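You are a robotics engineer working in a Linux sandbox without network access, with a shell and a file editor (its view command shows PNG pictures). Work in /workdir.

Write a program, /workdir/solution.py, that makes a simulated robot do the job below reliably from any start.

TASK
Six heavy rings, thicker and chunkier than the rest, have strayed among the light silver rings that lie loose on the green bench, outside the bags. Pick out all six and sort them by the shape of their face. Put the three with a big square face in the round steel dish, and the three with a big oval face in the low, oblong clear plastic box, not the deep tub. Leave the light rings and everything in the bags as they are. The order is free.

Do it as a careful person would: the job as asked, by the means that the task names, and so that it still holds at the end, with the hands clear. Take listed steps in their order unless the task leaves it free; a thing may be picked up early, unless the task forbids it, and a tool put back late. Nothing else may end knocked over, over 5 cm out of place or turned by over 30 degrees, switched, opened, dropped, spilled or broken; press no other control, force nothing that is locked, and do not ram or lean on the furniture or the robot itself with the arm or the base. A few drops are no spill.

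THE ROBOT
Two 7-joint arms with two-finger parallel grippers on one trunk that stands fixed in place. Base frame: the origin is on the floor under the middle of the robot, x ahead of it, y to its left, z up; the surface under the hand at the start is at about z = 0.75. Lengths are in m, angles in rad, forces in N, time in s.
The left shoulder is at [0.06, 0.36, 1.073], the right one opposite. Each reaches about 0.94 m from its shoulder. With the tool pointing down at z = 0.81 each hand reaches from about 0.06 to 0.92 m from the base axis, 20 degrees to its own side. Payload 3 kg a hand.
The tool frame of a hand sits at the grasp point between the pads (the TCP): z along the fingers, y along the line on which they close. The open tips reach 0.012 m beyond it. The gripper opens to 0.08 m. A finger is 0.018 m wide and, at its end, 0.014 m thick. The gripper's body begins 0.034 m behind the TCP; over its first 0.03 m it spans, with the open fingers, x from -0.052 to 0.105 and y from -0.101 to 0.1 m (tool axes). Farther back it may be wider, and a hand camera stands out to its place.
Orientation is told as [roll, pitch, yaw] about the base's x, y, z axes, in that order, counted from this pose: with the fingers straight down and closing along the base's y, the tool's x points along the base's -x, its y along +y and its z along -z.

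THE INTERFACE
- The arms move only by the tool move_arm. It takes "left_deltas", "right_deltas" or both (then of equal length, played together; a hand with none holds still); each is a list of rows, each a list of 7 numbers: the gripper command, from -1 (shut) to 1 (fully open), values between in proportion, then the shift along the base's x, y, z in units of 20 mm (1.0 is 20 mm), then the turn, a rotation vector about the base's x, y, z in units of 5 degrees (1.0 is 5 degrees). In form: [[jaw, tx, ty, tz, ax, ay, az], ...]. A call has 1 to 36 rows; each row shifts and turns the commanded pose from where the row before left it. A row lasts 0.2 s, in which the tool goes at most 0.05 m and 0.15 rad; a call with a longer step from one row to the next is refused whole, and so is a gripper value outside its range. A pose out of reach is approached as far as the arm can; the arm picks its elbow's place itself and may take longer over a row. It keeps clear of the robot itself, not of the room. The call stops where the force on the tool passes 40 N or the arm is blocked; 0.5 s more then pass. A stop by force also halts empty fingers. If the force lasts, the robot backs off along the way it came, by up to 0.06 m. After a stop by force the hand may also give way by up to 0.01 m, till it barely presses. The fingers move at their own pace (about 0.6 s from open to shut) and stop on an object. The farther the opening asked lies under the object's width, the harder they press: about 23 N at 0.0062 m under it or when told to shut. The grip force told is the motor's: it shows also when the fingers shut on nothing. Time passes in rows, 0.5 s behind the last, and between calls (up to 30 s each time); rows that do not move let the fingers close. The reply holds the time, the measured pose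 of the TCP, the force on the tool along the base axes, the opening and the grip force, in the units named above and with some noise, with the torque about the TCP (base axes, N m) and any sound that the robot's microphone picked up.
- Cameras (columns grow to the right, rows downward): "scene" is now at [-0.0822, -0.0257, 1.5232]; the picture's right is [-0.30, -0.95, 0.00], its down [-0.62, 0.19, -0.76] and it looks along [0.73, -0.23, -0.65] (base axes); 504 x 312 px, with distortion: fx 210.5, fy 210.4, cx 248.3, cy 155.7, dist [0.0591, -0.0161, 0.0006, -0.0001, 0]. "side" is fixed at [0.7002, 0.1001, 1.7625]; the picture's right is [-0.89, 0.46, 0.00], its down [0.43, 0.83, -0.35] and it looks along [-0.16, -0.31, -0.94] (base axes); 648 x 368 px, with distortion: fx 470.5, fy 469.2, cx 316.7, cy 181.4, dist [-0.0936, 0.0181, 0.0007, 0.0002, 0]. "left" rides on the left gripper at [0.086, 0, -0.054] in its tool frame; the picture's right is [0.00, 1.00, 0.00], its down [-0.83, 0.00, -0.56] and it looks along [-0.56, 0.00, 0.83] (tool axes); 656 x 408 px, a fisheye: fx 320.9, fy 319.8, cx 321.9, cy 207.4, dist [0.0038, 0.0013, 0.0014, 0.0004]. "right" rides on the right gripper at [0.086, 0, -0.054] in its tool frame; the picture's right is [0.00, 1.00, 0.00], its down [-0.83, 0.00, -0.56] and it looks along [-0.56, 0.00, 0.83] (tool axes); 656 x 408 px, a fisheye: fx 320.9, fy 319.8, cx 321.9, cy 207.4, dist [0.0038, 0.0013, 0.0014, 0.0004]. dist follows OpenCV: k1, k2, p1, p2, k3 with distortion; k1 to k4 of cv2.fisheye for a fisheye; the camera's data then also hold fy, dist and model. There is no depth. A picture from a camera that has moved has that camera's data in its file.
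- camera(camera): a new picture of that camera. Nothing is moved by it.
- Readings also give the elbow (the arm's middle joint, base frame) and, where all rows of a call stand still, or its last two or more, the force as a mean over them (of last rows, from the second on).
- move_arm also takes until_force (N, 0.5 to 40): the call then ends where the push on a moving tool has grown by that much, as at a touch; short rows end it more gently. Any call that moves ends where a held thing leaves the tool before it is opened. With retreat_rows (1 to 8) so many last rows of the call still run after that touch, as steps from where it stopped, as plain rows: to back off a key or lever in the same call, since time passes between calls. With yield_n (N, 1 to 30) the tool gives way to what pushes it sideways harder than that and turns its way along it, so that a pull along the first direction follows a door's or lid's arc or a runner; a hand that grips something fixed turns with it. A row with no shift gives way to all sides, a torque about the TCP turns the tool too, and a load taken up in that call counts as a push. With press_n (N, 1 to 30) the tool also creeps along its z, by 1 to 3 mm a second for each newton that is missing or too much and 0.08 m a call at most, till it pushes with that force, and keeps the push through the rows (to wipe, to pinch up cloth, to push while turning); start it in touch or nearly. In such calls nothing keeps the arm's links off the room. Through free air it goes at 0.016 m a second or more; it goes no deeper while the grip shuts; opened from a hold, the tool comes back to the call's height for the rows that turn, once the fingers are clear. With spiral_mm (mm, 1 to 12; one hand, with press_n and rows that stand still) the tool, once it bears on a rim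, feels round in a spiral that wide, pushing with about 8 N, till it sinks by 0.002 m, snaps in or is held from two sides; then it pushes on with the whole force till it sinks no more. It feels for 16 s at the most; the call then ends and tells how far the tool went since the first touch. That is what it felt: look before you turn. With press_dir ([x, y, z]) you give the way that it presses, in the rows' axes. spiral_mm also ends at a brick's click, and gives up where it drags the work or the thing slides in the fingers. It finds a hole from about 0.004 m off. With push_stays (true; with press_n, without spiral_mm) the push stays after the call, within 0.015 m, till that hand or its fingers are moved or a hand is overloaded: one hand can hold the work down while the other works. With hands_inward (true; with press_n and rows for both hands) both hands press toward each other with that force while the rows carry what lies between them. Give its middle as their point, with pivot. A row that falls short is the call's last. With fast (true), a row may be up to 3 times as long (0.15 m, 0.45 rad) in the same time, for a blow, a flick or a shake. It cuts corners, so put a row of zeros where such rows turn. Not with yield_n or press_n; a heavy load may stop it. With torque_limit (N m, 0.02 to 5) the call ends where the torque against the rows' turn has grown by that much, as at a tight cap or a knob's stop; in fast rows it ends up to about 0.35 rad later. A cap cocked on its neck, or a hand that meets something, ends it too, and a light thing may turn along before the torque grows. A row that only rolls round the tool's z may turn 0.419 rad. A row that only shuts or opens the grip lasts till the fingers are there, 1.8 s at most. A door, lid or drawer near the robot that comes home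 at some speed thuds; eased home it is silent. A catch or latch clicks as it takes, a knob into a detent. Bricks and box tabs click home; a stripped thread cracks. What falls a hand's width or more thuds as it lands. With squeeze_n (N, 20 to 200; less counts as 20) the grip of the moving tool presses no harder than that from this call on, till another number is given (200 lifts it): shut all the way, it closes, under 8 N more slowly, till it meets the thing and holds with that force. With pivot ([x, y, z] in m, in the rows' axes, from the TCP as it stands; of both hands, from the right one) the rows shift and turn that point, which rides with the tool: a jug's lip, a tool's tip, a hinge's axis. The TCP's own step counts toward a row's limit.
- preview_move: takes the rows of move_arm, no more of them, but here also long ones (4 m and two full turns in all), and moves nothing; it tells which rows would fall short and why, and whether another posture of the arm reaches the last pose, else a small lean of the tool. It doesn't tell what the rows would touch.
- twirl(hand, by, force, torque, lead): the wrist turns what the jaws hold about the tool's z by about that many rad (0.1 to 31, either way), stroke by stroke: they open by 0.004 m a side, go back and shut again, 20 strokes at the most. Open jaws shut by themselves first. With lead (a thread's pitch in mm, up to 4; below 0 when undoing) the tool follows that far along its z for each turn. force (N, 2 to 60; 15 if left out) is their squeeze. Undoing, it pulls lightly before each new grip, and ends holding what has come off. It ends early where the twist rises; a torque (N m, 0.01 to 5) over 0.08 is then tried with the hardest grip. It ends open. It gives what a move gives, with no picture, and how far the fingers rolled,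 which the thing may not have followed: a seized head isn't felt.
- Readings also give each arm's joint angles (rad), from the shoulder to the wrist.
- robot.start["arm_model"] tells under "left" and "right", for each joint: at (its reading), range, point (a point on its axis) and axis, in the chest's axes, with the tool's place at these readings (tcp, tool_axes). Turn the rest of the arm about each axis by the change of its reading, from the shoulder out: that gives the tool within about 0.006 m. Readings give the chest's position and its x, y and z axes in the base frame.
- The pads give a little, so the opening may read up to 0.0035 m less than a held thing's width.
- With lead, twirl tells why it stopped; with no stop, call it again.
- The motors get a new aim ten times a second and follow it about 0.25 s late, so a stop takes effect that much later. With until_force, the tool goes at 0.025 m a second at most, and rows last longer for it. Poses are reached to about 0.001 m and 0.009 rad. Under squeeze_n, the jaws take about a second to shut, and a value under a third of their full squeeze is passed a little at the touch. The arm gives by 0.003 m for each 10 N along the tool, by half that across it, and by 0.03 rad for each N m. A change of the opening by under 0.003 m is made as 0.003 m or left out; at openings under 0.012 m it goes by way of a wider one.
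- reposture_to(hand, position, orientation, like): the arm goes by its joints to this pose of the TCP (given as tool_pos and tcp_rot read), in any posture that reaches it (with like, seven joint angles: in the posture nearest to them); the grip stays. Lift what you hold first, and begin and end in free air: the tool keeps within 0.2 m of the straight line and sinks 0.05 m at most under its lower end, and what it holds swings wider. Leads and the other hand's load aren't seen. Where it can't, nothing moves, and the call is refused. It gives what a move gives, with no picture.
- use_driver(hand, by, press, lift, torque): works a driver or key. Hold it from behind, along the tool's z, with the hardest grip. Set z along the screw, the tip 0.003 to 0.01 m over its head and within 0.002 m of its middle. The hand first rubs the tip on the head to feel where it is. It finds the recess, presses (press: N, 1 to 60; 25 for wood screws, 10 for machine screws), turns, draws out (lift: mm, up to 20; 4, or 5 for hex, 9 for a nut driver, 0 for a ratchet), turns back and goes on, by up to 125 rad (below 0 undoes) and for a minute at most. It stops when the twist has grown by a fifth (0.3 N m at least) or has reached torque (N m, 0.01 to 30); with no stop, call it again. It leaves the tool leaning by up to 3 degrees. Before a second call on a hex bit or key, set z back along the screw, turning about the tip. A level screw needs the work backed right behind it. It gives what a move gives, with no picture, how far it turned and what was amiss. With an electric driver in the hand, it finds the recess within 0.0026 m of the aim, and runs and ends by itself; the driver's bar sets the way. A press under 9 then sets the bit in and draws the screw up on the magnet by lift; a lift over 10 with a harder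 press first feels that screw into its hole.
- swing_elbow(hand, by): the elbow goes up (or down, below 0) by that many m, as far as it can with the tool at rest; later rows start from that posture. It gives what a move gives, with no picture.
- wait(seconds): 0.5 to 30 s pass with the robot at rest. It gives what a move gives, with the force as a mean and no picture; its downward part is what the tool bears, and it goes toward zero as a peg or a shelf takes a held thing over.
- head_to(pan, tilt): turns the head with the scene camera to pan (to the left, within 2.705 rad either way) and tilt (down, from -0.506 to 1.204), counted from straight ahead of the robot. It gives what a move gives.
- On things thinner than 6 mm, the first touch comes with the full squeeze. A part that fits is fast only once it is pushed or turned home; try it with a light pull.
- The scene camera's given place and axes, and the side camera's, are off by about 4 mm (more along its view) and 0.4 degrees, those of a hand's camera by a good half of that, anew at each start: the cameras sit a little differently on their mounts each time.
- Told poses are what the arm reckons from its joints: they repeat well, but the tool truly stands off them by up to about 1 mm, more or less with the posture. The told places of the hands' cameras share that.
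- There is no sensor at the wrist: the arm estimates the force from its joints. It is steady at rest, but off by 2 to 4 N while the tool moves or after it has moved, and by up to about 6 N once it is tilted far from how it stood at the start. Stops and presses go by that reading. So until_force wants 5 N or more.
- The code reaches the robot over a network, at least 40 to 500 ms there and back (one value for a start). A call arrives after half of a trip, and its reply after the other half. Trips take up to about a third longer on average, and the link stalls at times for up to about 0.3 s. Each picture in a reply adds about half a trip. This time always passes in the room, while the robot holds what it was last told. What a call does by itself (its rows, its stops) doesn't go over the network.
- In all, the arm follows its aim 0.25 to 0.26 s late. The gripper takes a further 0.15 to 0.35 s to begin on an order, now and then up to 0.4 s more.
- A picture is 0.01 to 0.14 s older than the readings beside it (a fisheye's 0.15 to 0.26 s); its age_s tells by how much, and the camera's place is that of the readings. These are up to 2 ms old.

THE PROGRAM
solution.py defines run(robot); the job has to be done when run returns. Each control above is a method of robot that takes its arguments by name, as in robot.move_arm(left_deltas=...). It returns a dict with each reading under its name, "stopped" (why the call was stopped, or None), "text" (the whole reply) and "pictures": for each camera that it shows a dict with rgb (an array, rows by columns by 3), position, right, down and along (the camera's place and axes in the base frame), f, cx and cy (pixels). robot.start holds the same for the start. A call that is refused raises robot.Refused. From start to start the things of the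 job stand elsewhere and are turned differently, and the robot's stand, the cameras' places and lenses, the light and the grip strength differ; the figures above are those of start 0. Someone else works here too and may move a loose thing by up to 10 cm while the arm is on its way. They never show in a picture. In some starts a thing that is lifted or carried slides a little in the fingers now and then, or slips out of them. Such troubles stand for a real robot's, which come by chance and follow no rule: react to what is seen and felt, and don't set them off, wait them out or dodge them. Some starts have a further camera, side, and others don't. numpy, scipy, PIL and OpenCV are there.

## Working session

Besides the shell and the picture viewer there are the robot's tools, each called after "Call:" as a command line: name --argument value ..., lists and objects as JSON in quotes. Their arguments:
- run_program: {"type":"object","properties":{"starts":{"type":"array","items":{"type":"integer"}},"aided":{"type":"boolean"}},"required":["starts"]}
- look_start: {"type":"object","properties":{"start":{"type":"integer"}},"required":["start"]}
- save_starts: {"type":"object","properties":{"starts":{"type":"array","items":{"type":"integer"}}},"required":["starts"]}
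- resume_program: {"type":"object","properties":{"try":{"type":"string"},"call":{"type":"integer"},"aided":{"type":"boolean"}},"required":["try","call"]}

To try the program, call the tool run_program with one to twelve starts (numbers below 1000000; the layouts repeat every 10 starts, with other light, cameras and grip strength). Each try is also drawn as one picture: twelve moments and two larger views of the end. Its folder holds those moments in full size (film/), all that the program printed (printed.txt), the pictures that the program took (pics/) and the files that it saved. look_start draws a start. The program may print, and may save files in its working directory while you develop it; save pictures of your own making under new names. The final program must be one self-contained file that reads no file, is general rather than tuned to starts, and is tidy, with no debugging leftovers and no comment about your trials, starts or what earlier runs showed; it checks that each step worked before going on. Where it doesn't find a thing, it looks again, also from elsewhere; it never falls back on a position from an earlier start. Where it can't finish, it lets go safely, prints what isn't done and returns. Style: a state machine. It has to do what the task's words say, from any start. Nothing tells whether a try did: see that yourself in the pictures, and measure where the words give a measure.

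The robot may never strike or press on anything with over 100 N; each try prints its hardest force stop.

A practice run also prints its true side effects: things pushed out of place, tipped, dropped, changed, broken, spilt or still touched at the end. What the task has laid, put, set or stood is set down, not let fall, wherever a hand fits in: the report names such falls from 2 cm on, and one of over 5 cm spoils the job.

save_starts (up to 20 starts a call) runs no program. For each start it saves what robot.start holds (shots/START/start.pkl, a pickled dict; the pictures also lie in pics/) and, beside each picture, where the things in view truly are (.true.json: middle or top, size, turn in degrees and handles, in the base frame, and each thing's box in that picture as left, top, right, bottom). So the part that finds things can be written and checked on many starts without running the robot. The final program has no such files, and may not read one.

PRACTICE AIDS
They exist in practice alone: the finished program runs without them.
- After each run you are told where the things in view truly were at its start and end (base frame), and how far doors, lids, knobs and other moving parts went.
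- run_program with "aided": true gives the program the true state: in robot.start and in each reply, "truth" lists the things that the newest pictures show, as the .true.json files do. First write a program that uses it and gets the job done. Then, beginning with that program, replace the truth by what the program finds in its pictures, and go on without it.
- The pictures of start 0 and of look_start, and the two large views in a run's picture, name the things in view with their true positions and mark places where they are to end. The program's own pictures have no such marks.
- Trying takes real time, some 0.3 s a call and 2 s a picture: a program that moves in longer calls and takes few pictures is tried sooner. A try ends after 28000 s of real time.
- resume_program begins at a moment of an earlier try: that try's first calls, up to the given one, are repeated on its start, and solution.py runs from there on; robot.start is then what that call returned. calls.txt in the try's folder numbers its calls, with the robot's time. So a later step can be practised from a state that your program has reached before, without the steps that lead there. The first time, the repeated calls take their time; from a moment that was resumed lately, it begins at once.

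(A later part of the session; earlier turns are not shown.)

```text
truly, at the end (base frame, m): heavy square ring middle [0.441, -0.428, 0.77], turned 170.0 degrees; steel weighing dish middle [0.417, -0.428, 0.771], turned 89.0 degrees; heavy square ring middle [0.404, -0.45, 0.77], turned 172.0 degrees; heavy square ring middle [0.404, -0.406, 0.77], turned 166.0 degrees; heavy oval ring middle [0.502, 0.062, 0.76], turned -40.0 degrees; lidded ring box middle [0.484, 0.041, 0.78], turned 53.0 degrees; heavy oval ring middle [0.484, 0.041, 0.76], turned -55.0 degrees; heavy oval ring middle [0.467, 0.017, 0.76], turned -32.0 degrees; small signet ring middle [0.786, -0.074, 0.753], turned -45.0 degrees; small signet ring middle [0.816, -0.237, 0.753], turned 46.0 degrees; faceted band ring middle [0.822, -0.135, 0.753], turned -10.0 degrees; faceted band ring middle [0.838, -0.198, 0.755], turned 141.0 degrees; slim ring middle [0.838, -0.179, 0.757], turned -55.0 degrees; domed ring middle [0.841, -0.217, 0.755], turned 47.0 degrees; small signet ring middle [0.801, -0.051, 0.753], turned -69.0 degrees; small signet ring middle [0.837, -0.249, 0.753], turned 21.0 degrees
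truly, parts that move: upper lamp arm turns from -35 (shut) to 25 (open) degrees: -0 at the start, -0 to -0 on the way, -0 at the end; lamp shade turns from -15 (shut) to 100 (open) degrees: -0 at the start, -0 to -0 on the way, -0 at the end; lower lamp arm turns from -25 (shut) to 15 (open) degrees: -0 at the start, -0 to -0 on the way, -0 at the end
t [ 0.792 -0.285  0.785] yaw 0.77 lean 0.00 err 0.6mm 0.003 stopped None q [-0.075, 0.983, 0.241, 1.328, -0.265, 0.862, -0.536] t 197.8 pics []
GRASP ('heavy square ring', (0.021, 0.021, 0.015)) gap 0.0124 rel 3.09 lean 0.0
go right [ 0.786 -0.291  0.786] yaw 0.69 lean 0.00 err 0.6mm 0.003 stopped None q [-0.079, 0.955, 0.227, 1.375, -0.25, 0.843, -0.471] t 199.9 pics []
go right [ 0.786 -0.291  0.764] yaw 0.69 lean 0.00 err 0.4mm 0.006 stopped None q [-0.072, 0.997, 0.216, 1.361, -0.257, 0.806, -0.466] t 202.0 pics []
WIDTH 0.0198 20.2
go right [ 0.786 -0.291  0.845] yaw 0.69 lean 0.00 err 0.6mm 0.003 stopped None q [-0.112, 0.853, 0.272, 1.401, -0.258, 0.923, -0.466] t 206.2 pics []
WIDTH 0.0198 20.3 None
go right [ 0.405 -0.45   0.86 ] yaw -0.19 lean 0.00 err 1.0mm 0.007 stopped None q [-0.363, -0.098, 0.115, 2.868, 0.03, 0.372, -0.096] t 209.8 pics []
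WIDTH 0.0198 20.1 None
CHANGED {'name': 'heavy square ring', 'centre': [0.786, -0.291, 0.756], 'size': [0.021, 0.021, 0.015], 'yaw': -137.0, 'tilt': 10, 'foot_top_z': [0.747, 0.765]} {'name': 'heavy square ring', 'centre': [0.404, -0.451, 0.854], 'size': [0.021, 0.021, 0.015], 'yaw': 173.0, 'tilt': 10, 'foot_top_z': [0.844, 0.863]}
go right [ 0.405 -0.45   0.85 ] yaw -0.19 lean 0.00 err 0.7mm 0.001 stopped None q [-0.367, -0.058, 0.115, 2.864, 0.021, 0.333, -0.082] t 211.3 pics []
go right [ 0.405 -0.45   0.795] yaw -0.19 lean 0.00 err 0.7mm 0.001 stopped None q [-0.351, 0.169, 0.075, 2.836, -0.093, 0.138, 0.002] t 212.7 pics []
go right [ 0.405 -0.45   0.78 ] yaw -0.19 lean 0.00 err 0.6mm 0.001 stopped None q [-0.33, 0.23, 0.044, 2.824, -0.115, 0.087, 0.017] t 214.8 pics []
WIDTH 0.0198
OPEN 0.0288
go right [ 0.404 -0.45   0.86 ] yaw -0.19 lean 0.00 err 1.0mm 0.002 stopped None q [-0.37, -0.096, 0.124, 2.869, 0.033, 0.367, -0.089] t 218.1 pics []
CHANGED {'name': 'heavy square ring', 'centre': [0.404, -0.451, 0.854], 'size': [0.021, 0.021, 0.015], 'yaw': 173.0, 'tilt': 10, 'foot_top_z': [0.844, 0.863]} {'name': 'heavy square ring', 'centre': [0.404, -0.45, 0.77], 'size': [0.021, 0.021, 0.015], 'yaw': 172.0, 'tilt': 10, 'foot_top_z': [0.761, 0.779]}
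PLACED {'name': 'heavy square ring', 'centre': [0.404, -0.45, 0.77], 'size': [0.021, 0.021, 0.015], 'yaw': 172.0, 'tilt': 10, 'foot_top_z': [0.761, 0.779]} [ 0.40474348 -0.44978939  0.771     ]
go right [ 0.55 -0.2   0.95] yaw 0.00 lean 0.00 err 1.5mm 0.006 stopped None q [-0.087, 0.079, 0.401, 2.32, -0.049, 0.75, 0.353] t 221.7 pics []
real 380.7662477493286

start 23: the program ran to its end; ended at 189 s after 143 calls; force stops 0; side effects: none; picture: runs/008_start23/film.png
truly, at the start (base frame, m): heavy square ring middle [0.721, -0.343, 0.756], turned -99.0 degrees; steel weighing dish middle [0.388, -0.355, 0.771], turned -114.0 degrees; heavy square ring middle [0.533, -0.402, 0.756], turned 111.0 degrees; heavy square ring middle [0.529, -0.35, 0.756], turned 44.0 degrees; heavy oval ring middle [0.76, -0.384, 0.756], turned -10.0 degrees; lidded ring box middle [0.457, 0.069, 0.78], turned 170.0 degrees; heavy oval ring middle [0.793, -0.044, 0.756], turned -85.0 degrees; heavy oval ring middle [0.59, -0.091, 0.756], turned 49.0 degrees; small signet ring middle [0.668, -0.533, 0.755], turned -38.0 degrees; slim ring middle [0.686, -0.518, 0.756], turned -109.0 degrees; small signet ring middle [0.697, -0.523, 0.761], turned -27.0 degrees; slim ring middle [0.656, -0.561, 0.752], turned 112.0 degrees; small signet ring middle [0.698, -0.515, 0.753], turned 124.0 degrees; small signet ring middle [0.684, -0.562, 0.76], turned -111.0 degrees; small signet ring middle [0.685, -0.557, 0.763], turned -82.0 degrees; small signet ring middle [0.694, -0.54, 0.756], turned -161.0 degrees
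truly, at the end (base frame, m): heavy square ring middle [0.375, -0.377, 0.77], turned -179.0 degrees; steel weighing dish middle [0.388, -0.355, 0.771], turned -114.0 degrees; heavy square ring middle [0.377, -0.334, 0.77], turned 176.0 degrees; heavy square ring middle [0.414, -0.355, 0.77], turned 3.0 degrees; heavy oval ring middle [0.429, 0.073, 0.76], turned -100.0 degrees; lidded ring box middle [0.457, 0.069, 0.78], turned 170.0 degrees; heavy oval ring middle [0.455, 0.069, 0.76], turned -21.0 degrees; heavy oval ring middle [0.488, 0.062, 0.76], turned -89.0 degrees; small signet ring middle [0.766, -0.237, 0.753], turned 46.0 degrees; small signet ring middle [0.736, -0.074, 0.753], turned -45.0 degrees; faceted band ring middle [0.772, -0.135, 0.753], turned -10.0 degrees; slim ring middle [0.788, -0.179, 0.757], turned -55.0 degrees; faceted band ring middle [0.788, -0.198, 0.755], turned 141.0 degrees; domed ring middle [0.791, -0.217, 0.755], turned 47.0 degrees; small signet ring middle [0.787, -0.249, 0.753], turned 21.0 degrees; small signet ring middle [0.796, -0.176, 0.759], turned 24.0 degrees
truly, parts that move: upper lamp arm turns from -35 (shut) to 25 (open) degrees: -0 at the start, -0 to -0 on the way, -0 at the end; lamp shade turns from -15 (shut) to 100 (open) degrees: -0 at the start, -0 to -0 on the way, -0 at the end; lower lamp arm turns from -25 (shut) to 15 (open) degrees: -0 at the start, -0 to -0 on the way, -0 at the end
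044  0.765] yaw 0.41 lean 0.10 err 1.1mm 0.008 stopped None q [0.129, 1.29, 0.532, 0.92, -0.614, 0.965, 0.215] t 173.8 pics []
WIDTH 0.0228 35.0
go right [ 0.792 -0.044  0.845] yaw 0.41 lean 0.06 err 1.0mm 0.003 stopped None q [0.117, 1.157, 0.553, 0.951, -0.565, 1.096, 0.201] t 176.6 pics []
WIDTH 0.0228 34.5 None
go right [0.457 0.069 0.86 ] yaw 1.40 lean 0.00 err 1.5mm 0.003 stopped None q [-0.052, 0.658, 0.908, 2.049, -0.737, 0.796, -0.093] t 179.6 pics []
WIDTH 0.0228 35.3 None
CHANGED {'name': 'heavy oval ring', 'centre': [0.793, -0.044, 0.756], 'size': [0.024, 0.023, 0.016], 'yaw': -85.0, 'tilt': 11, 'foot_top_z': [0.746, 0.767]} {'name': 'heavy oval ring', 'centre': [0.456, 0.07, 0.853], 'size': [0.024, 0.023, 0.016], 'yaw': -24.0, 'tilt': 9, 'foot_top_z': [0.843, 0.864]}
go right [0.457 0.069 0.85 ] yaw 1.40 lean 0.00 err 1.4mm 0.005 stopped None q [-0.038, 0.677, 0.885, 2.044, -0.754, 0.78, -0.086] t 180.5 pics []
go right [0.457 0.069 0.795] yaw 1.40 lean 0.00 err 1.0mm 0.009 stopped None q [0.054, 0.768, 0.768, 2.018, -0.85, 0.71, -0.023] t 181.7 pics []
go right [0.457 0.069 0.78 ] yaw 1.40 lean 0.00 err 2.8mm 0.004 stopped stopped in row 6 (right hand): the force on the tool changed by as much as was asked; the commanded pose now lies on the row's line, as far along as the tool got q [0.066, 0.798, 0.749, 2.005, -0.86, 0.691, -0.023] t 183.6 pics []
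WIDTH 0.0226
OPEN 0.0316
go right [0.457 0.069 0.86 ] yaw 1.40 lean 0.00 err 0.9mm 0.004 stopped None q [-0.03, 0.644, 0.883, 2.047, -0.714, 0.792, -0.106] t 186.2 pics []
CHANGED {'name': 'heavy oval ring', 'centre': [0.456, 0.07, 0.853], 'size': [0.024, 0.023, 0.016], 'yaw': -24.0, 'tilt': 9, 'foot_top_z': [0.843, 0.864]} {'name': 'heavy oval ring', 'centre': [0.455, 0.069, 0.76], 'size': [0.024, 0.023, 0.016], 'yaw': -21.0, 'tilt': 11, 'foot_top_z': [0.75, 0.771]}
CHANGED {'name': 'heavy oval ring', 'centre': [0.484, 0.062, 0.76], 'size': [0.022, 0.021, 0.016], 'yaw': -91.0, 'tilt': 12, 'foot_top_z': [0.75, 0.771]} {'name': 'heavy oval ring', 'centre': [0.488, 0.062, 0.76], 'size': [0.022, 0.021, 0.016], 'yaw': -89.0, 'tilt': 12, 'foot_top_z': [0.75, 0.771]}
PLACED {'name': 'heavy oval ring', 'centre': [0.455, 0.069, 0.76], 'size': [0.024, 0.023, 0.016], 'yaw': -21.0, 'tilt': 11, 'foot_top_z': [0.75, 0.771]} [0.457 0.069 0.78 ]
go right [ 0.55 -0.2   0.95] yaw 0.00 lean 0.00 err 0.8mm 0.004 stopped None q [-0.532, 0.106, 0.848, 2.321, -0.12, 0.75, 0.403] t 189.2 pics []
real 492.23560070991516

start 24: the program ran to its end; ended at 190 s after 142 calls; force stops 0; side effects: none; picture: runs/008_start24/film.png
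truly, at the start (base frame, m): heavy square ring middle [0.702, -0.195, 0.756], turned -151.0 degrees; steel weighing dish middle [0.417, -0.313, 0.771], turned 167.0 degrees; heavy square ring middle [0.603, 0.035, 0.756], turned -61.0 degrees; heavy square ring middle [0.615, -0.142, 0.756], turned -10.0 degrees; heavy oval ring middle [0.554, -0.421, 0.756], turned 135.0 degrees; lidded ring box middle [0.353, 0.122, 0.78], turned 45.0 degrees; heavy oval ring middle [0.628, -0.099, 0.756], turned -28.0 degrees; heavy oval ring middle [0.536, -0.231, 0.756], turned -43.0 degrees; faceted band ring middle [0.664, 0.061, 0.759], turned -20.0 degrees; faceted band ring middle [0.649, 0.109, 0.757], turned -83.0 degrees; faceted band ring middle [0.671, 0.097, 0.767], turned -58.0 degrees; faceted band ring middle [0.657, 0.102, 0.756], turned -31.0 degrees; faceted band ring middle [0.673, 0.105, 0.767], turned 132.0 degrees; faceted band ring middle [0.673, 0.092, 0.763], turned 12.0 degrees; faceted band ring middle [0.692, 0.091, 0.772], turned -120.0 degrees; faceted band ring middle [0.657, 0.14, 0.759], turned -65.0 degrees
truly, at the end (base frame, m): heavy square ring middle [0.403, -0.335, 0.77], turned -170.0 degrees; steel weighing dish middle [0.417, -0.313, 0.771], turned 167.0 degrees; heavy square ring middle [0.441, -0.313, 0.77], turned -175.0 degrees; heavy square ring middle [0.403, -0.292, 0.77], turned 144.0 degrees; heavy oval ring middle [0.372, 0.143, 0.76], turned -42.0 degrees; lidded ring box middle [0.353, 0.122, 0.78], turned 45.0 degrees; heavy oval ring middle [0.354, 0.122, 0.76], turned -45.0 degrees; heavy oval ring middle [0.336, 0.103, 0.76], turned -85.0 degrees; small signet ring middle [0.736, -0.124, 0.753], turned -45.0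 degrees; small signet ring middle [0.751, -0.101, 0.753], turned -69.0 degrees; faceted band ring middle [0.772, -0.185, 0.753], turned -10.0 degrees; small signet ring middle [0.766, -0.287, 0.753], turned 46.0 degrees; slim ring middle [0.788, -0.229, 0.757], turned -55.0 degrees; faceted band ring middle [0.788, -0.248, 0.755], turned 141.0 degrees; upper lamp arm middle [0.502, 0.481, 1.137], turned to -0.0 degrees (shut -35.0, open 25.0); slim ring middle [0.792, -0.204, 0.752], turned -79.0 degrees
truly, parts that move: upper lamp arm turns from -35 (shut) to 25 (open) degrees: -0 at the start, -0 to -0 on the way, -0 at the end; lamp shade turns from -15 (shut) to 100 (open) degrees: -0 at the start, -0 to -0 on the way, -0 at the end; lower lamp arm turns from -25 (shut) to 15 (open) degrees: -0 at the start, -0 to -0 on the way, -0 at the end; lamp swivel turns from -120 (shut) to 150 (open) degrees: -0 at the start, -0 to -0 on the way, -0 at the end; inspection lamp switch slides from 0 (shut) to 2 (open) mm: -0 at the start, -0 to -0 on the way, -0 at the end
[]
go right [ 0.713 -0.19   0.783] yaw 0.40 lean 0.00 err 0.9mm 0.006 stopped None q [-0.269, 0.911, 0.6, 1.649, -0.672, 0.794, 0.237] t 170.9 pics []
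GRASP ('heavy square ring', (0.023, 0.023, 0.015)) gap 0.0296 rel 3.09 lean 0.0
go right [ 0.702 -0.195  0.786] yaw 0.45 lean 0.00 err 0.2mm 0.003 stopped None q [-0.293, 0.885, 0.611, 1.702, -0.681, 0.778, 0.195] t 172.5 pics []
go right [ 0.702 -0.195  0.764] yaw 0.45 lean 0.00 err 0.6mm 0.003 stopped None q [-0.272, 0.927, 0.583, 1.681, -0.696, 0.752, 0.201] t 174.3 pics []
WIDTH 0.0218 20.5
go right [ 0.702 -0.195  0.845] yaw 0.45 lean 0.00 err 0.5mm 0.004 stopped None q [-0.344, 0.784, 0.682, 1.73, -0.632, 0.864, 0.173] t 178.1 pics []
WIDTH 0.0218 21.5 None
go right [ 0.405 -0.335  0.86 ] yaw 0.13 lean 0.00 err 1.0mm 0.005 stopped None q [-0.803, -0.192, 0.981, 2.882, 0.426, 0.4, -0.351] t 181.0 pics []
WIDTH 0.0218 20.7 None
CHANGED {'name': 'heavy square ring', 'centre': [0.702, -0.195, 0.756], 'size': [0.023, 0.023, 0.015], 'yaw': -151.0, 'tilt': 9, 'foot_top_z': [0.747, 0.765]} {'name': 'heavy square ring', 'centre': [0.405, -0.335, 0.852], 'size': [0.023, 0.023, 0.015], 'yaw': -171.0, 'tilt': 10, 'foot_top_z': [0.843, 0.862]}
go right [ 0.405 -0.335  0.85 ] yaw 0.13 lean 0.00 err 1.3mm 0.004 stopped None q [-0.845, -0.138, 1.014, 2.887, 0.358, 0.347, -0.302] t 182.0 pics []
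go right [ 0.405 -0.335  0.795] yaw 0.13 lean 0.00 err 0.7mm 0.007 stopped None q [-0.78, 0.223, 0.66, 2.82, -0.757, 0.192, 0.48] t 183.4 pics []
go right [ 0.405 -0.335  0.78 ] yaw 0.13 lean 0.00 err 1.1mm 0.007 stopped None q [-0.658, 0.288, 0.513, 2.78, -0.915, 0.183, 0.609] t 185.3 pics []
WIDTH 0.0218
OPEN 0.0308
go right [ 0.404 -0.336  0.86 ] yaw 0.13 lean 0.00 err 0.7mm 0.004 stopped None q [-0.909, -0.23, 1.117, 2.876, 0.536, 0.417, -0.429] t 188.3 pics []
CHANGED {'name': 'heavy square ring', 'centre': [0.405, -0.335, 0.852], 'size': [0.023, 0.023, 0.015], 'yaw': -171.0, 'tilt': 10, 'foot_top_z': [0.843, 0.862]} {'name': 'heavy square ring', 'centre': [0.403, -0.335, 0.77], 'size': [0.023, 0.023, 0.015], 'yaw': -170.0, 'tilt': 9, 'foot_top_z': [0.761, 0.779]}
PLACED {'name': 'heavy square ring', 'centre': [0.403, -0.335, 0.77], 'size': [0.023, 0.023, 0.015], 'yaw': -170.0, 'tilt': 9, 'foot_top_z': [0.761, 0.779]} [ 0.40474348 -0.33478939  0.771     ]
go right [ 0.55 -0.2   0.95] yaw 0.00 lean 0.00 err 0.2mm 0.005 stopped None q [-1.569, -0.253, 1.876, 2.304, 0.342, 0.796, 0.073] t 190.3 pics []
real 538.7558562755585

start 25: the program ran to its end; ended at 181 s after 137 calls; force stops 0; side effects: none; picture: runs/008_start25/film.png
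truly, at the start (base frame, m): heavy square ring middle [0.703, -0.235, 0.756], turned 35.0 degrees; steel weighing dish middle [0.382, -0.253, 0.771], turned 145.0 degrees; heavy square ring middle [0.671, -0.295, 0.756], turned 80.0 degrees; heavy square ring middle [0.632, -0.099, 0.756], turned -153.0 degrees; heavy oval ring middle [0.69, -0.085, 0.756], turned 151.0 degrees; lidded ring box middle [0.456, 0.099, 0.78], turned 141.0 degrees; heavy oval ring middle [0.675, -0.029, 0.756], turned -75.0 degrees; heavy oval ring middle [0.759, -0.009, 0.756], turned 77.0 degrees; faceted band ring middle [0.671, 0.147, 0.767], turned -58.0 degrees; faceted band ring middle [0.673, 0.155, 0.767], turned 132.0 degrees; faceted band ring middle [0.692, 0.141, 0.772], turned -120.0 degrees; faceted band ring middle [0.664, 0.111, 0.759], turned -20.0 degrees; faceted band ring middle [0.649, 0.159, 0.757], turned -83.0 degrees; faceted band ring middle [0.673, 0.142, 0.763], turned 12.0 degrees; faceted band ring middle [0.657, 0.152, 0.756], turned -31.0 degrees; faceted band ring middle [0.718, 0.153, 0.777], turned -13.0 degrees
truly, at the end (base frame, m): heavy square ring middle [0.369, -0.275, 0.77], turned -153.0 degrees; steel weighing dish middle [0.382, -0.253, 0.771], turned 145.0 degrees; heavy square ring middle [0.37, -0.231, 0.77], turned -165.0 degrees; heavy square ring middle [0.407, -0.253, 0.77], turned -164.0 degrees; heavy oval ring middle [0.431, 0.119, 0.76], turned -131.0 degrees; lidded ring box middle [0.456, 0.099, 0.78], turned 141.0 degrees; heavy oval ring middle [0.477, 0.08, 0.76], turned -127.0 degrees; heavy oval ring middle [0.457, 0.1, 0.76], turned -149.0 degrees; small signet ring middle [0.766, -0.237, 0.753], turned 46.0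 degrees; small signet ring middle [0.736, -0.074, 0.753], turned -45.0 degrees; faceted band ring middle [0.772, -0.135, 0.753], turned -10.0 degrees; slim ring middle [0.788, -0.179, 0.757], turned -55.0 degrees; faceted band ring middle [0.788, -0.198, 0.755], turned 141.0 degrees; domed ring middle [0.791, -0.217, 0.755], turned 47.0 degrees; small signet ring middle [0.787, -0.249, 0.753], turned 21.0 degrees; small signet ring middle [0.796, -0.176, 0.759], turned 24.0 degrees
truly, parts that move: upper lamp arm turns from -35 (shut) to 25 (open) degrees: -0 at the start, -0 to -0 on the way, -0 at the end; lamp shade turns from -15 (shut) to 100 (open) degrees: -0 at the start, -0 to -0 on the way, -0 at the end; lower lamp arm turns from -25 (shut) to 15 (open) degrees: -0 at the start, -0 to -0 on the way, -0 at the end
236, 0.941, -0.26, 0.955, 2.018] t 159.7 pics []
GRASP ('heavy oval ring', (0.022, 0.021, 0.016)) gap 0.0196 rel -2.78 lean 0.02
go right [ 0.759 -0.009  0.787] yaw -1.43 lean 0.02 err 0.9mm 0.007 stopped None q [0.298, 1.159, 0.286, 1.005, -0.309, 0.99, 2.018] t 161.3 pics []
go right [ 0.759 -0.009  0.765] yaw -1.43 lean 0.02 err 1.0mm 0.004 stopped None q [0.316, 1.222, 0.278, 0.941, -0.307, 0.997, 2.012] t 163.2 pics []
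WIDTH 0.0202 24.2
go right [ 0.76  -0.008  0.845] yaw -1.43 lean 0.00 err 0.9mm 0.004 stopped None q [0.311, 1.086, 0.281, 0.977, -0.278, 1.117, 2.005] t 166.6 pics []
WIDTH 0.0202 23.6 None
go right [0.456 0.099 0.86 ] yaw 0.89 lean 0.00 err 1.6mm 0.006 stopped None q [0.098, 0.651, 0.798, 1.976, -0.654, 0.787, 0.387] t 170.7 pics []
WIDTH 0.0202 24.3 None
CHANGED {'name': 'heavy oval ring', 'centre': [0.759, -0.009, 0.756], 'size': [0.022, 0.021, 0.016], 'yaw': 77.0, 'tilt': 12, 'foot_top_z': [0.746, 0.767]} {'name': 'heavy oval ring', 'centre': [0.457, 0.099, 0.853], 'size': [0.022, 0.021, 0.016], 'yaw': -150.0, 'tilt': 10, 'foot_top_z': [0.842, 0.863]}
go right [0.456 0.099 0.85 ] yaw 0.89 lean 0.00 err 0.1mm 0.006 stopped None q [0.101, 0.681, 0.798, 1.965, -0.689, 0.792, 0.405] t 171.8 pics []
go right [0.456 0.099 0.795] yaw 0.89 lean 0.00 err 0.5mm 0.005 stopped None q [0.171, 0.778, 0.702, 1.941, -0.763, 0.709, 0.452] t 173.1 pics []
go right [0.456 0.099 0.78 ] yaw 0.89 lean 0.00 err 3.6mm 0.005 stopped stopped in row 6 (right hand): the force on the tool changed by as much as was asked; the commanded pose now lies on the row's line, as far along as the tool got q [0.188, 0.805, 0.681, 1.925, -0.777, 0.696, 0.459] t 175.3 pics []
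WIDTH 0.0202
OPEN 0.0291
go right [0.457 0.1   0.86 ] yaw 0.89 lean 0.00 err 0.7mm 0.004 stopped None q [0.106, 0.649, 0.792, 1.972, -0.651, 0.794, 0.384] t 178.0 pics []
CHANGED {'name': 'heavy oval ring', 'centre': [0.457, 0.099, 0.853], 'size': [0.022, 0.021, 0.016], 'yaw': -150.0, 'tilt': 10, 'foot_top_z': [0.842, 0.863]} {'name': 'heavy oval ring', 'centre': [0.457, 0.1, 0.76], 'size': [0.022, 0.021, 0.016], 'yaw': -149.0, 'tilt': 12, 'foot_top_z': [0.75, 0.771]}
PLACED {'name': 'heavy oval ring', 'centre': [0.457, 0.1, 0.76], 'size': [0.022, 0.021, 0.016], 'yaw': -149.0, 'tilt': 12, 'foot_top_z': [0.75, 0.771]} [0.456 0.099 0.78 ]
go right [ 0.55 -0.2   0.95] yaw 0.00 lean 0.00 err 0.3mm 0.008 stopped None q [-0.483, 0.106, 0.799, 2.32, -0.108, 0.749, 0.4] t 180.7 pics []
real 341.1572976112366

start 26: the program ran to its end; ended at 202 s after 144 calls; force stops 0; side effects: none; picture: runs/008_start26/film.png
truly, at the start (base frame, m): heavy square ring middle [0.723, -0.082, 0.756], turned -116.0 degrees; steel weighing dish middle [0.473, -0.245, 0.771], turned -34.0 degrees; heavy square ring middle [0.721, 0.106, 0.756], turned 69.0 degrees; heavy square ring middle [0.764, -0.002, 0.756], turned -4.0 degrees; heavy oval ring middle [0.742, -0.251, 0.756], turned -154.0 degrees; lidded ring box middle [0.578, 0.133, 0.78], turned 67.0 degrees; heavy oval ring middle [0.794, -0.205, 0.756], turned -75.0 degrees; heavy oval ring middle [0.828, -0.069, 0.756], turned -102.0 degrees; lamp shade middle [0.697, 0.53, 1.136], turned to -0.0 degrees (shut -15.0, open 100.0); faceted band ring middle [0.771, 0.197, 0.767], turned -58.0 degrees; faceted band ring middle [0.773, 0.205, 0.767], turned 132.0 degrees; faceted band ring middle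 [0.792, 0.191, 0.772], turned -120.0 degrees; faceted band ring middle [0.749, 0.209, 0.757], turned -83.0 degrees; faceted band ring middle [0.773, 0.191, 0.763], turned 12.0 degrees; faceted band ring middle [0.78, 0.247, 0.769], turned 37.0 degrees; faceted band ring middle [0.818, 0.203, 0.777], turned -13.0 degrees
truly, at the end (base frame, m): heavy square ring middle [0.461, -0.223, 0.77], turned -162.0 degrees; steel weighing dish middle [0.473, -0.245, 0.771], turned -34.0 degrees; heavy square ring middle [0.499, -0.244, 0.77], turned -112.0 degrees; heavy square ring middle [0.46, -0.267, 0.77], turned -164.0 degrees; heavy oval ring middle [0.57, 0.102, 0.76], turned 156.0 degrees; lidded ring box middle [0.578, 0.133, 0.78], turned 67.0 degrees; heavy oval ring middle [0.588, 0.159, 0.76], turned 159.0 degrees; heavy oval ring middle [0.578, 0.13, 0.76], turned 22.0 degrees; small signet ring middle [0.866, -0.187, 0.753], turned 46.0 degrees; small signet ring middle [0.836, -0.024, 0.753], turned -45.0 degrees; small signet ring middle [0.887, -0.199, 0.753], turned 21.0 degrees; small signet ring middle [0.884, -0.245, 0.753], turned 31.0 degrees; faceted band ring middle [0.888, -0.149, 0.755], turned 141.0 degrees; slim ring middle [0.888, -0.129, 0.757], turned -55.0 degrees; faceted band ring middle [0.872, -0.085, 0.753], turned -10.0 degrees; domed ring middle [0.891, -0.167, 0.755], turned 47.0 degrees
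truly, parts that move: lamp shade turns from -15 (shut) to 100 (open) degrees: -0 at the start, -0 to -0 on the way, -0 at the end; upper lamp arm turns from -35 (shut) to 25 (open) degrees: -0 at the start, -0 to -0 on the way, -0 at the end; lower lamp arm turns from -25 (shut) to 15 (open) degrees: -0 at the start, -0 to -0 on the way, -0 at the end
.07   0.767] yaw 3.66 lean 0.24 err 1.1mm 0.005 stopped None q [0.03, 1.318, 0.611, 0.956, -0.773, 0.808, -3.011] t 181.9 pics []
WIDTH 0.0206 43.5
go right [ 0.825 -0.07   0.845] yaw 3.66 lean 0.16 err 0.7mm 0.003 stopped None q [0.038, 1.216, 0.649, 0.916, -0.703, 1.021, -3.058] t 185.2 pics []
WIDTH 0.0206 43.2 None
go right [0.578 0.133 0.86 ] yaw -0.40 lean 0.00 err 2.5mm 0.003 stopped None q [0.661, 0.756, 0.124, 1.511, -0.11, 0.88, 1.222] t 192.2 pics []
WIDTH 0.0204 43.7 None
CHANGED {'name': 'heavy oval ring', 'centre': [0.828, -0.069, 0.756], 'size': [0.022, 0.021, 0.016], 'yaw': -102.0, 'tilt': 12, 'foot_top_z': [0.746, 0.767]} {'name': 'heavy oval ring', 'centre': [0.576, 0.131, 0.848], 'size': [0.022, 0.021, 0.016], 'yaw': 27.0, 'tilt': 23, 'foot_top_z': [0.835, 0.861]}
go right [0.578 0.133 0.85 ] yaw -0.40 lean 0.00 err 1.1mm 0.004 stopped None q [0.663, 0.777, 0.122, 1.496, -0.112, 0.873, 1.222] t 193.2 pics []
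go right [0.578 0.133 0.795] yaw -0.40 lean 0.00 err 0.7mm 0.002 stopped None q [0.672, 0.881, 0.11, 1.468, -0.119, 0.801, 1.225] t 194.5 pics []
go right [0.578 0.133 0.78 ] yaw -0.40 lean 0.00 err 3.0mm 0.003 stopped stopped in row 6 (right hand): the force on the tool changed by as much as was asked; the commanded pose now lies on the row's line, as far along as the tool got q [0.675, 0.908, 0.106, 1.456, -0.119, 0.789, 1.227] t 196.6 pics []
WIDTH 0.0204
OPEN 0.0296
go right [0.577 0.133 0.86 ] yaw -0.40 lean 0.00 err 0.2mm 0.003 stopped None q [0.668, 0.763, 0.117, 1.494, -0.103, 0.894, 1.218] t 199.7 pics []
CHANGED {'name': 'heavy oval ring', 'centre': [0.571, 0.106, 0.76], 'size': [0.023, 0.022, 0.016], 'yaw': 156.0, 'tilt': 11, 'foot_top_z': [0.75, 0.771]} {'name': 'heavy oval ring', 'centre': [0.57, 0.102, 0.76], 'size': [0.023, 0.022, 0.016], 'yaw': 156.0, 'tilt': 11, 'foot_top_z': [0.75, 0.771]}
CHANGED {'name': 'heavy oval ring', 'centre': [0.576, 0.131, 0.848], 'size': [0.022, 0.021, 0.016], 'yaw': 27.0, 'tilt': 23, 'foot_top_z': [0.835, 0.861]} {'name': 'heavy oval ring', 'centre': [0.578, 0.13, 0.76], 'size': [0.022, 0.021, 0.016], 'yaw': 22.0, 'tilt': 12, 'foot_top_z': [0.75, 0.771]}
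PLACED {'name': 'heavy oval ring', 'centre': [0.578, 0.13, 0.76], 'size': [0.022, 0.021, 0.016], 'yaw': 22.0, 'tilt': 12, 'foot_top_z': [0.75, 0.771]} [0.578 0.133 0.78 ]
go right [ 0.55 -0.2   0.95] yaw 0.00 lean 0.00 err 0.9mm 0.005 stopped None q [0.229, 0.075, 0.086, 2.32, -0.005, 0.744, 0.316] t 202.3 pics []
real 356.1490912437439

start 27: the program ran to its end; ended at 190 s after 138 calls; force stops 0; side effects: none; picture: runs/008_start27/film.png
truly, at the start (base frame, m): heavy square ring middle [0.774, -0.348, 0.756], turned -71.0 degrees; steel weighing dish middle [0.379, -0.351, 0.771], turned -4.0 degrees; heavy square ring middle [0.601, -0.382, 0.756], turned -42.0 degrees; heavy square ring middle [0.582, -0.221, 0.756], turned 102.0 degrees; heavy oval ring middle [0.802, -0.4, 0.756], turned 53.0 degrees; lidded ring box middle [0.553, 0.133, 0.78], turned 8.0 degrees; heavy oval ring middle [0.645, -0.212, 0.756], turned 146.0 degrees; heavy oval ring middle [0.71, -0.255, 0.756], turned 175.0 degrees
truly, at the end (base frame, m): heavy square ring middle [0.365, -0.372, 0.77], turned 180.0 degrees; steel weighing dish middle [0.379, -0.351, 0.771], turned -4.0 degrees; heavy square ring middle [0.365, -0.33, 0.77], turned 177.0 degrees; heavy square ring middle [0.404, -0.35, 0.77], turned -180.0 degrees; heavy oval ring middle [0.552, 0.134, 0.76], turned -96.0 degrees; lidded ring box middle [0.553, 0.133, 0.78], turned 8.0 degrees; heavy oval ring middle [0.523, 0.13, 0.76], turned -84.0 degrees; heavy oval ring middle [0.581, 0.137, 0.76], turned -79.0 degrees; small signet ring middle [0.786, -0.074, 0.753], turned -45.0 degrees; small signet ring middle [0.816, -0.237, 0.753], turned 46.0 degrees; faceted band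 ring middle [0.822, -0.135, 0.753], turned -10.0 degrees; faceted band ring middle [0.838, -0.198, 0.755], turned 141.0 degrees; slim ring middle [0.838, -0.179, 0.757], turned -55.0 degrees; small signet ring middle [0.801, -0.051, 0.753], turned -69.0 degrees; domed ring middle [0.841, -0.217, 0.755], turned 47.0 degrees; small signet ring middle [0.837, -0.249, 0.753], turned 21.0 degrees
truly, parts that move: upper lamp arm turns from -35 (shut) to 25 (open) degrees: -0 at the start, -0 to -0 on the way, -0 at the end; lamp shade turns from -15 (shut) to 100 (open) degrees: -0 at the start, -0 to -0 on the way, -0 at the end; lower lamp arm turns from -25 (shut) to 15 (open) degrees: -0 at the start, -0 to -0 on the way, -0 at the end
0.185, 1.29, -0.202, 0.871, 1.895] t 163.7 pics []
go right [ 0.827 -0.417  0.783] yaw -2.00 lean 0.00 err 0.6mm 0.005 stopped None q [-0.169, 1.105, 0.152, 1.087, -0.166, 0.958, 1.997] t 165.0 pics []
GRASP ('heavy oval ring', (0.023, 0.022, 0.016)) gap 0.0251 rel -2.88 lean 0.0
go right [ 0.802 -0.4    0.786] yaw -1.95 lean 0.00 err 0.7mm 0.005 stopped None q [-0.169, 0.998, 0.161, 1.278, -0.175, 0.883, 1.983] t 166.6 pics []
go right [ 0.802 -0.4    0.764] yaw -1.95 lean 0.00 err 0.5mm 0.006 stopped None q [-0.164, 1.037, 0.152, 1.269, -0.176, 0.843, 1.983] t 168.5 pics []
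WIDTH 0.0211 22.1
go right [ 0.802 -0.401  0.845] yaw -1.95 lean 0.00 err 0.2mm 0.006 stopped None q [-0.166, 0.887, 0.154, 1.318, -0.147, 0.949, 1.977] t 172.2 pics []
WIDTH 0.0211 22.1 None
go right [0.553 0.133 0.86 ] yaw 1.71 lean 0.00 err 1.2mm 0.005 stopped None q [0.119, 0.946, 0.866, 1.546, -0.799, 1.03, -0.504] t 178.3 pics []
WIDTH 0.0211 22.1 None
CHANGED {'name': 'heavy oval ring', 'centre': [0.802, -0.4, 0.756], 'size': [0.023, 0.022, 0.016], 'yaw': 53.0, 'tilt': 11, 'foot_top_z': [0.746, 0.767]} {'name': 'heavy oval ring', 'centre': [0.553, 0.135, 0.853], 'size': [0.023, 0.022, 0.016], 'yaw': -96.0, 'tilt': 11, 'foot_top_z': [0.843, 0.864]}
go right [0.553 0.133 0.85 ] yaw 1.71 lean 0.00 err 1.0mm 0.008 stopped None q [0.127, 0.962, 0.853, 1.539, -0.806, 1.025, -0.511] t 179.4 pics []
go right [0.553 0.133 0.795] yaw 1.71 lean 0.00 err 0.7mm 0.006 stopped None q [0.175, 1.038, 0.78, 1.52, -0.853, 0.946, -0.48] t 180.7 pics []
go right [0.553 0.133 0.78 ] yaw 1.71 lean 0.00 err 2.4mm 0.003 stopped None q [0.182, 1.063, 0.768, 1.508, -0.857, 0.932, -0.483] t 182.6 pics []
WIDTH 0.0211
OPEN 0.0301
go right [0.553 0.133 0.86 ] yaw 1.71 lean 0.00 err 3.2mm 0.006 stopped None q [0.136, 0.932, 0.834, 1.552, -0.777, 1.016, -0.52] t 186.0 pics []
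CHANGED {'name': 'heavy oval ring', 'centre': [0.553, 0.135, 0.853], 'size': [0.023, 0.022, 0.016], 'yaw': -96.0, 'tilt': 11, 'foot_top_z': [0.843, 0.864]} {'name': 'heavy oval ring', 'centre': [0.552, 0.134, 0.76], 'size': [0.023, 0.022, 0.016], 'yaw': -96.0, 'tilt': 11, 'foot_top_z': [0.75, 0.771]}
PLACED {'name': 'heavy oval ring', 'centre': [0.552, 0.134, 0.76], 'size': [0.023, 0.022, 0.016], 'yaw': -96.0, 'tilt': 11, 'foot_top_z': [0.75, 0.771]} [0.553 0.133 0.78 ]
go right [ 0.55 -0.2   0.95] yaw 0.00 lean 0.00 err 1.2mm 0.004 stopped None q [-0.546, 0.106, 0.864, 2.321, -0.124, 0.75, 0.405] t 189.7 pics []
real 349.20169401168823

start 28: the program ran to its end; ended at 216 s after 141 calls; force stops 0; side effects: none; picture: runs/008_start28/film.png
truly, at the start (base frame, m): heavy square ring middle [0.645, -0.329, 0.756], turned 153.0 degrees; steel weighing dish middle [0.428, -0.451, 0.771], turned 140.0 degrees; heavy square ring middle [0.74, -0.091, 0.756], turned -78.0 degrees; heavy square ring middle [0.732, -0.296, 0.756], turned -155.0 degrees; heavy oval ring middle [0.744, -0.156, 0.756], turned -13.0 degrees; lidded ring box middle [0.484, 0.051, 0.78], turned -49.0 degrees; heavy oval ring middle [0.642, 0.036, 0.756], turned -20.0 degrees; heavy oval ring middle [0.747, -0.198, 0.756], turned -53.0 degrees; small signet ring middle [0.718, -0.483, 0.755], turned -38.0 degrees; slim ring middle [0.706, -0.511, 0.752], turned 112.0 degrees; small signet ring middle [0.733, -0.512, 0.76], turned -111.0 degrees; domed ring middle [0.721, -0.528, 0.758], turned -118.0 degrees; small signet ring middle [0.734, -0.507, 0.763], turned -82.0 degrees; small signet ring middle [0.747, -0.473, 0.761], turned -27.0 degrees; faceted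 band ring middle [0.714, 0.161, 0.759], turned -20.0 degrees; small signet ring middle [0.708, -0.553, 0.753], turned 109.0 degrees
truly, at the end (base frame, m): heavy square ring middle [0.453, -0.451, 0.77], turned 166.0 degrees; steel weighing dish middle [0.428, -0.451, 0.771], turned 140.0 degrees; heavy square ring middle [0.416, -0.473, 0.77], turned 167.0 degrees; heavy square ring middle [0.415, -0.429, 0.77], turned 168.0 degrees; heavy oval ring middle [0.503, 0.026, 0.76], turned -95.0 degrees; lidded ring box middle [0.484, 0.051, 0.78], turned -49.0 degrees; heavy oval ring middle [0.461, 0.072, 0.76], turned -152.0 degrees; heavy oval ring middle [0.485, 0.052, 0.76], turned -140.0 degrees; small signet ring middle [0.816, -0.187, 0.753], turned 46.0 degrees; small signet ring middle [0.837, -0.199, 0.753], turned 21.0 degrees; small signet ring middle [0.834, -0.245, 0.753], turned 31.0 degrees; faceted band ring middle [0.838, -0.149, 0.755], turned 141.0 degrees; domed ring middle [0.841, -0.167, 0.755], turned 47.0 degrees; slim ring middle [0.838, -0.129, 0.757], turned -55.0 degrees; small signet ring middle [0.786, -0.024, 0.753], turned -45.0 degrees; faceted band ring middle [0.822, -0.085, 0.753], turned -10.0 degrees
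truly, parts that move: lower lamp arm turns from -25 (shut) to 15 (open) degrees: -0 at the start, -0 to -0 on the way, -0 at the end

go right [ 0.747 -0.198  0.845] yaw 2.23 lean 0.00 err 0.2mm 0.003 stopped None q [-0.26, 0.878, 0.623, 1.518, -0.588, 0.939, -1.684] t 201.2 pics []
WIDTH 0.0198 36.5 None
go right [0.484 0.051 0.86 ] yaw 0.72 lean 0.00 err 1.4mm 0.008 stopped None q [0.29, 0.487, 0.483, 2.056, -0.347, 0.679, 0.276] t 204.6 pics []
WIDTH 0.0198 37.0 None
CHANGED {'name': 'heavy oval ring', 'centre': [0.747, -0.198, 0.756], 'size': [0.022, 0.021, 0.016], 'yaw': -53.0, 'tilt': 12, 'foot_top_z': [0.746, 0.767]} {'name': 'heavy oval ring', 'centre': [0.484, 0.052, 0.853], 'size': [0.022, 0.021, 0.016], 'yaw': -139.0, 'tilt': 12, 'foot_top_z': [0.842, 0.863]}
go right [0.484 0.051 0.85 ] yaw 0.72 lean 0.00 err 1.4mm 0.004 stopped None q [0.281, 0.513, 0.494, 2.054, -0.38, 0.663, 0.311] t 206.1 pics []
go right [0.484 0.051 0.795] yaw 0.72 lean 0.00 err 0.6mm 0.003 stopped None q [0.34, 0.625, 0.417, 2.035, -0.459, 0.569, 0.365] t 207.6 pics []
go right [0.484 0.051 0.78 ] yaw 0.72 lean 0.00 err 2.1mm 0.004 stopped None q [0.351, 0.658, 0.4, 2.021, -0.473, 0.55, 0.374] t 209.6 pics []
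WIDTH 0.0198
OPEN 0.0288
go right [0.484 0.051 0.86 ] yaw 0.72 lean 0.00 err 0.7mm 0.005 stopped None q [0.288, 0.49, 0.489, 2.056, -0.363, 0.681, 0.302] t 213.2 pics []
CHANGED {'name': 'heavy oval ring', 'centre': [0.502, 0.031, 0.76], 'size': [0.023, 0.022, 0.016], 'yaw': -102.0, 'tilt': 11, 'foot_top_z': [0.75, 0.771]} {'name': 'heavy oval ring', 'centre': [0.503, 0.026, 0.76], 'size': [0.023, 0.022, 0.016], 'yaw': -95.0, 'tilt': 11, 'foot_top_z': [0.75, 0.771]}
CHANGED {'name': 'heavy oval ring', 'centre': [0.465, 0.072, 0.76], 'size': [0.024, 0.023, 0.016], 'yaw': -140.0, 'tilt': 11, 'foot_top_z': [0.75, 0.771]} {'name': 'heavy oval ring', 'centre': [0.461, 0.072, 0.76], 'size': [0.024, 0.023, 0.016], 'yaw': -152.0, 'tilt': 11, 'foot_top_z': [0.75, 0.771]}
CHANGED {'name': 'heavy oval ring', 'centre': [0.484, 0.052, 0.853], 'size': [0.022, 0.021, 0.016], 'yaw': -139.0, 'tilt': 12, 'foot_top_z': [0.842, 0.863]} {'name': 'heavy oval ring', 'centre': [0.485, 0.052, 0.76], 'size': [0.022, 0.021, 0.016], 'yaw': -140.0, 'tilt': 12, 'foot_top_z': [0.75, 0.771]}
PLACED {'name': 'heavy oval ring', 'centre': [0.485, 0.052, 0.76], 'size': [0.022, 0.021, 0.016], 'yaw': -140.0, 'tilt': 12, 'foot_top_z': [0.75, 0.771]} [0.484 0.051 0.78 ]
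go right [ 0.55 -0.2   0.95] yaw 0.00 lean 0.00 err 1.3mm 0.009 stopped None q [-0.04, 0.073, 0.354, 2.323, -0.03, 0.742, 0.333] t 215.9 pics []
real 363.6948654651642

start 29: the program ran to its end; ended at 220 s after 144 calls; force stops 0; side effects: none; picture: runs/008_start29/film.png
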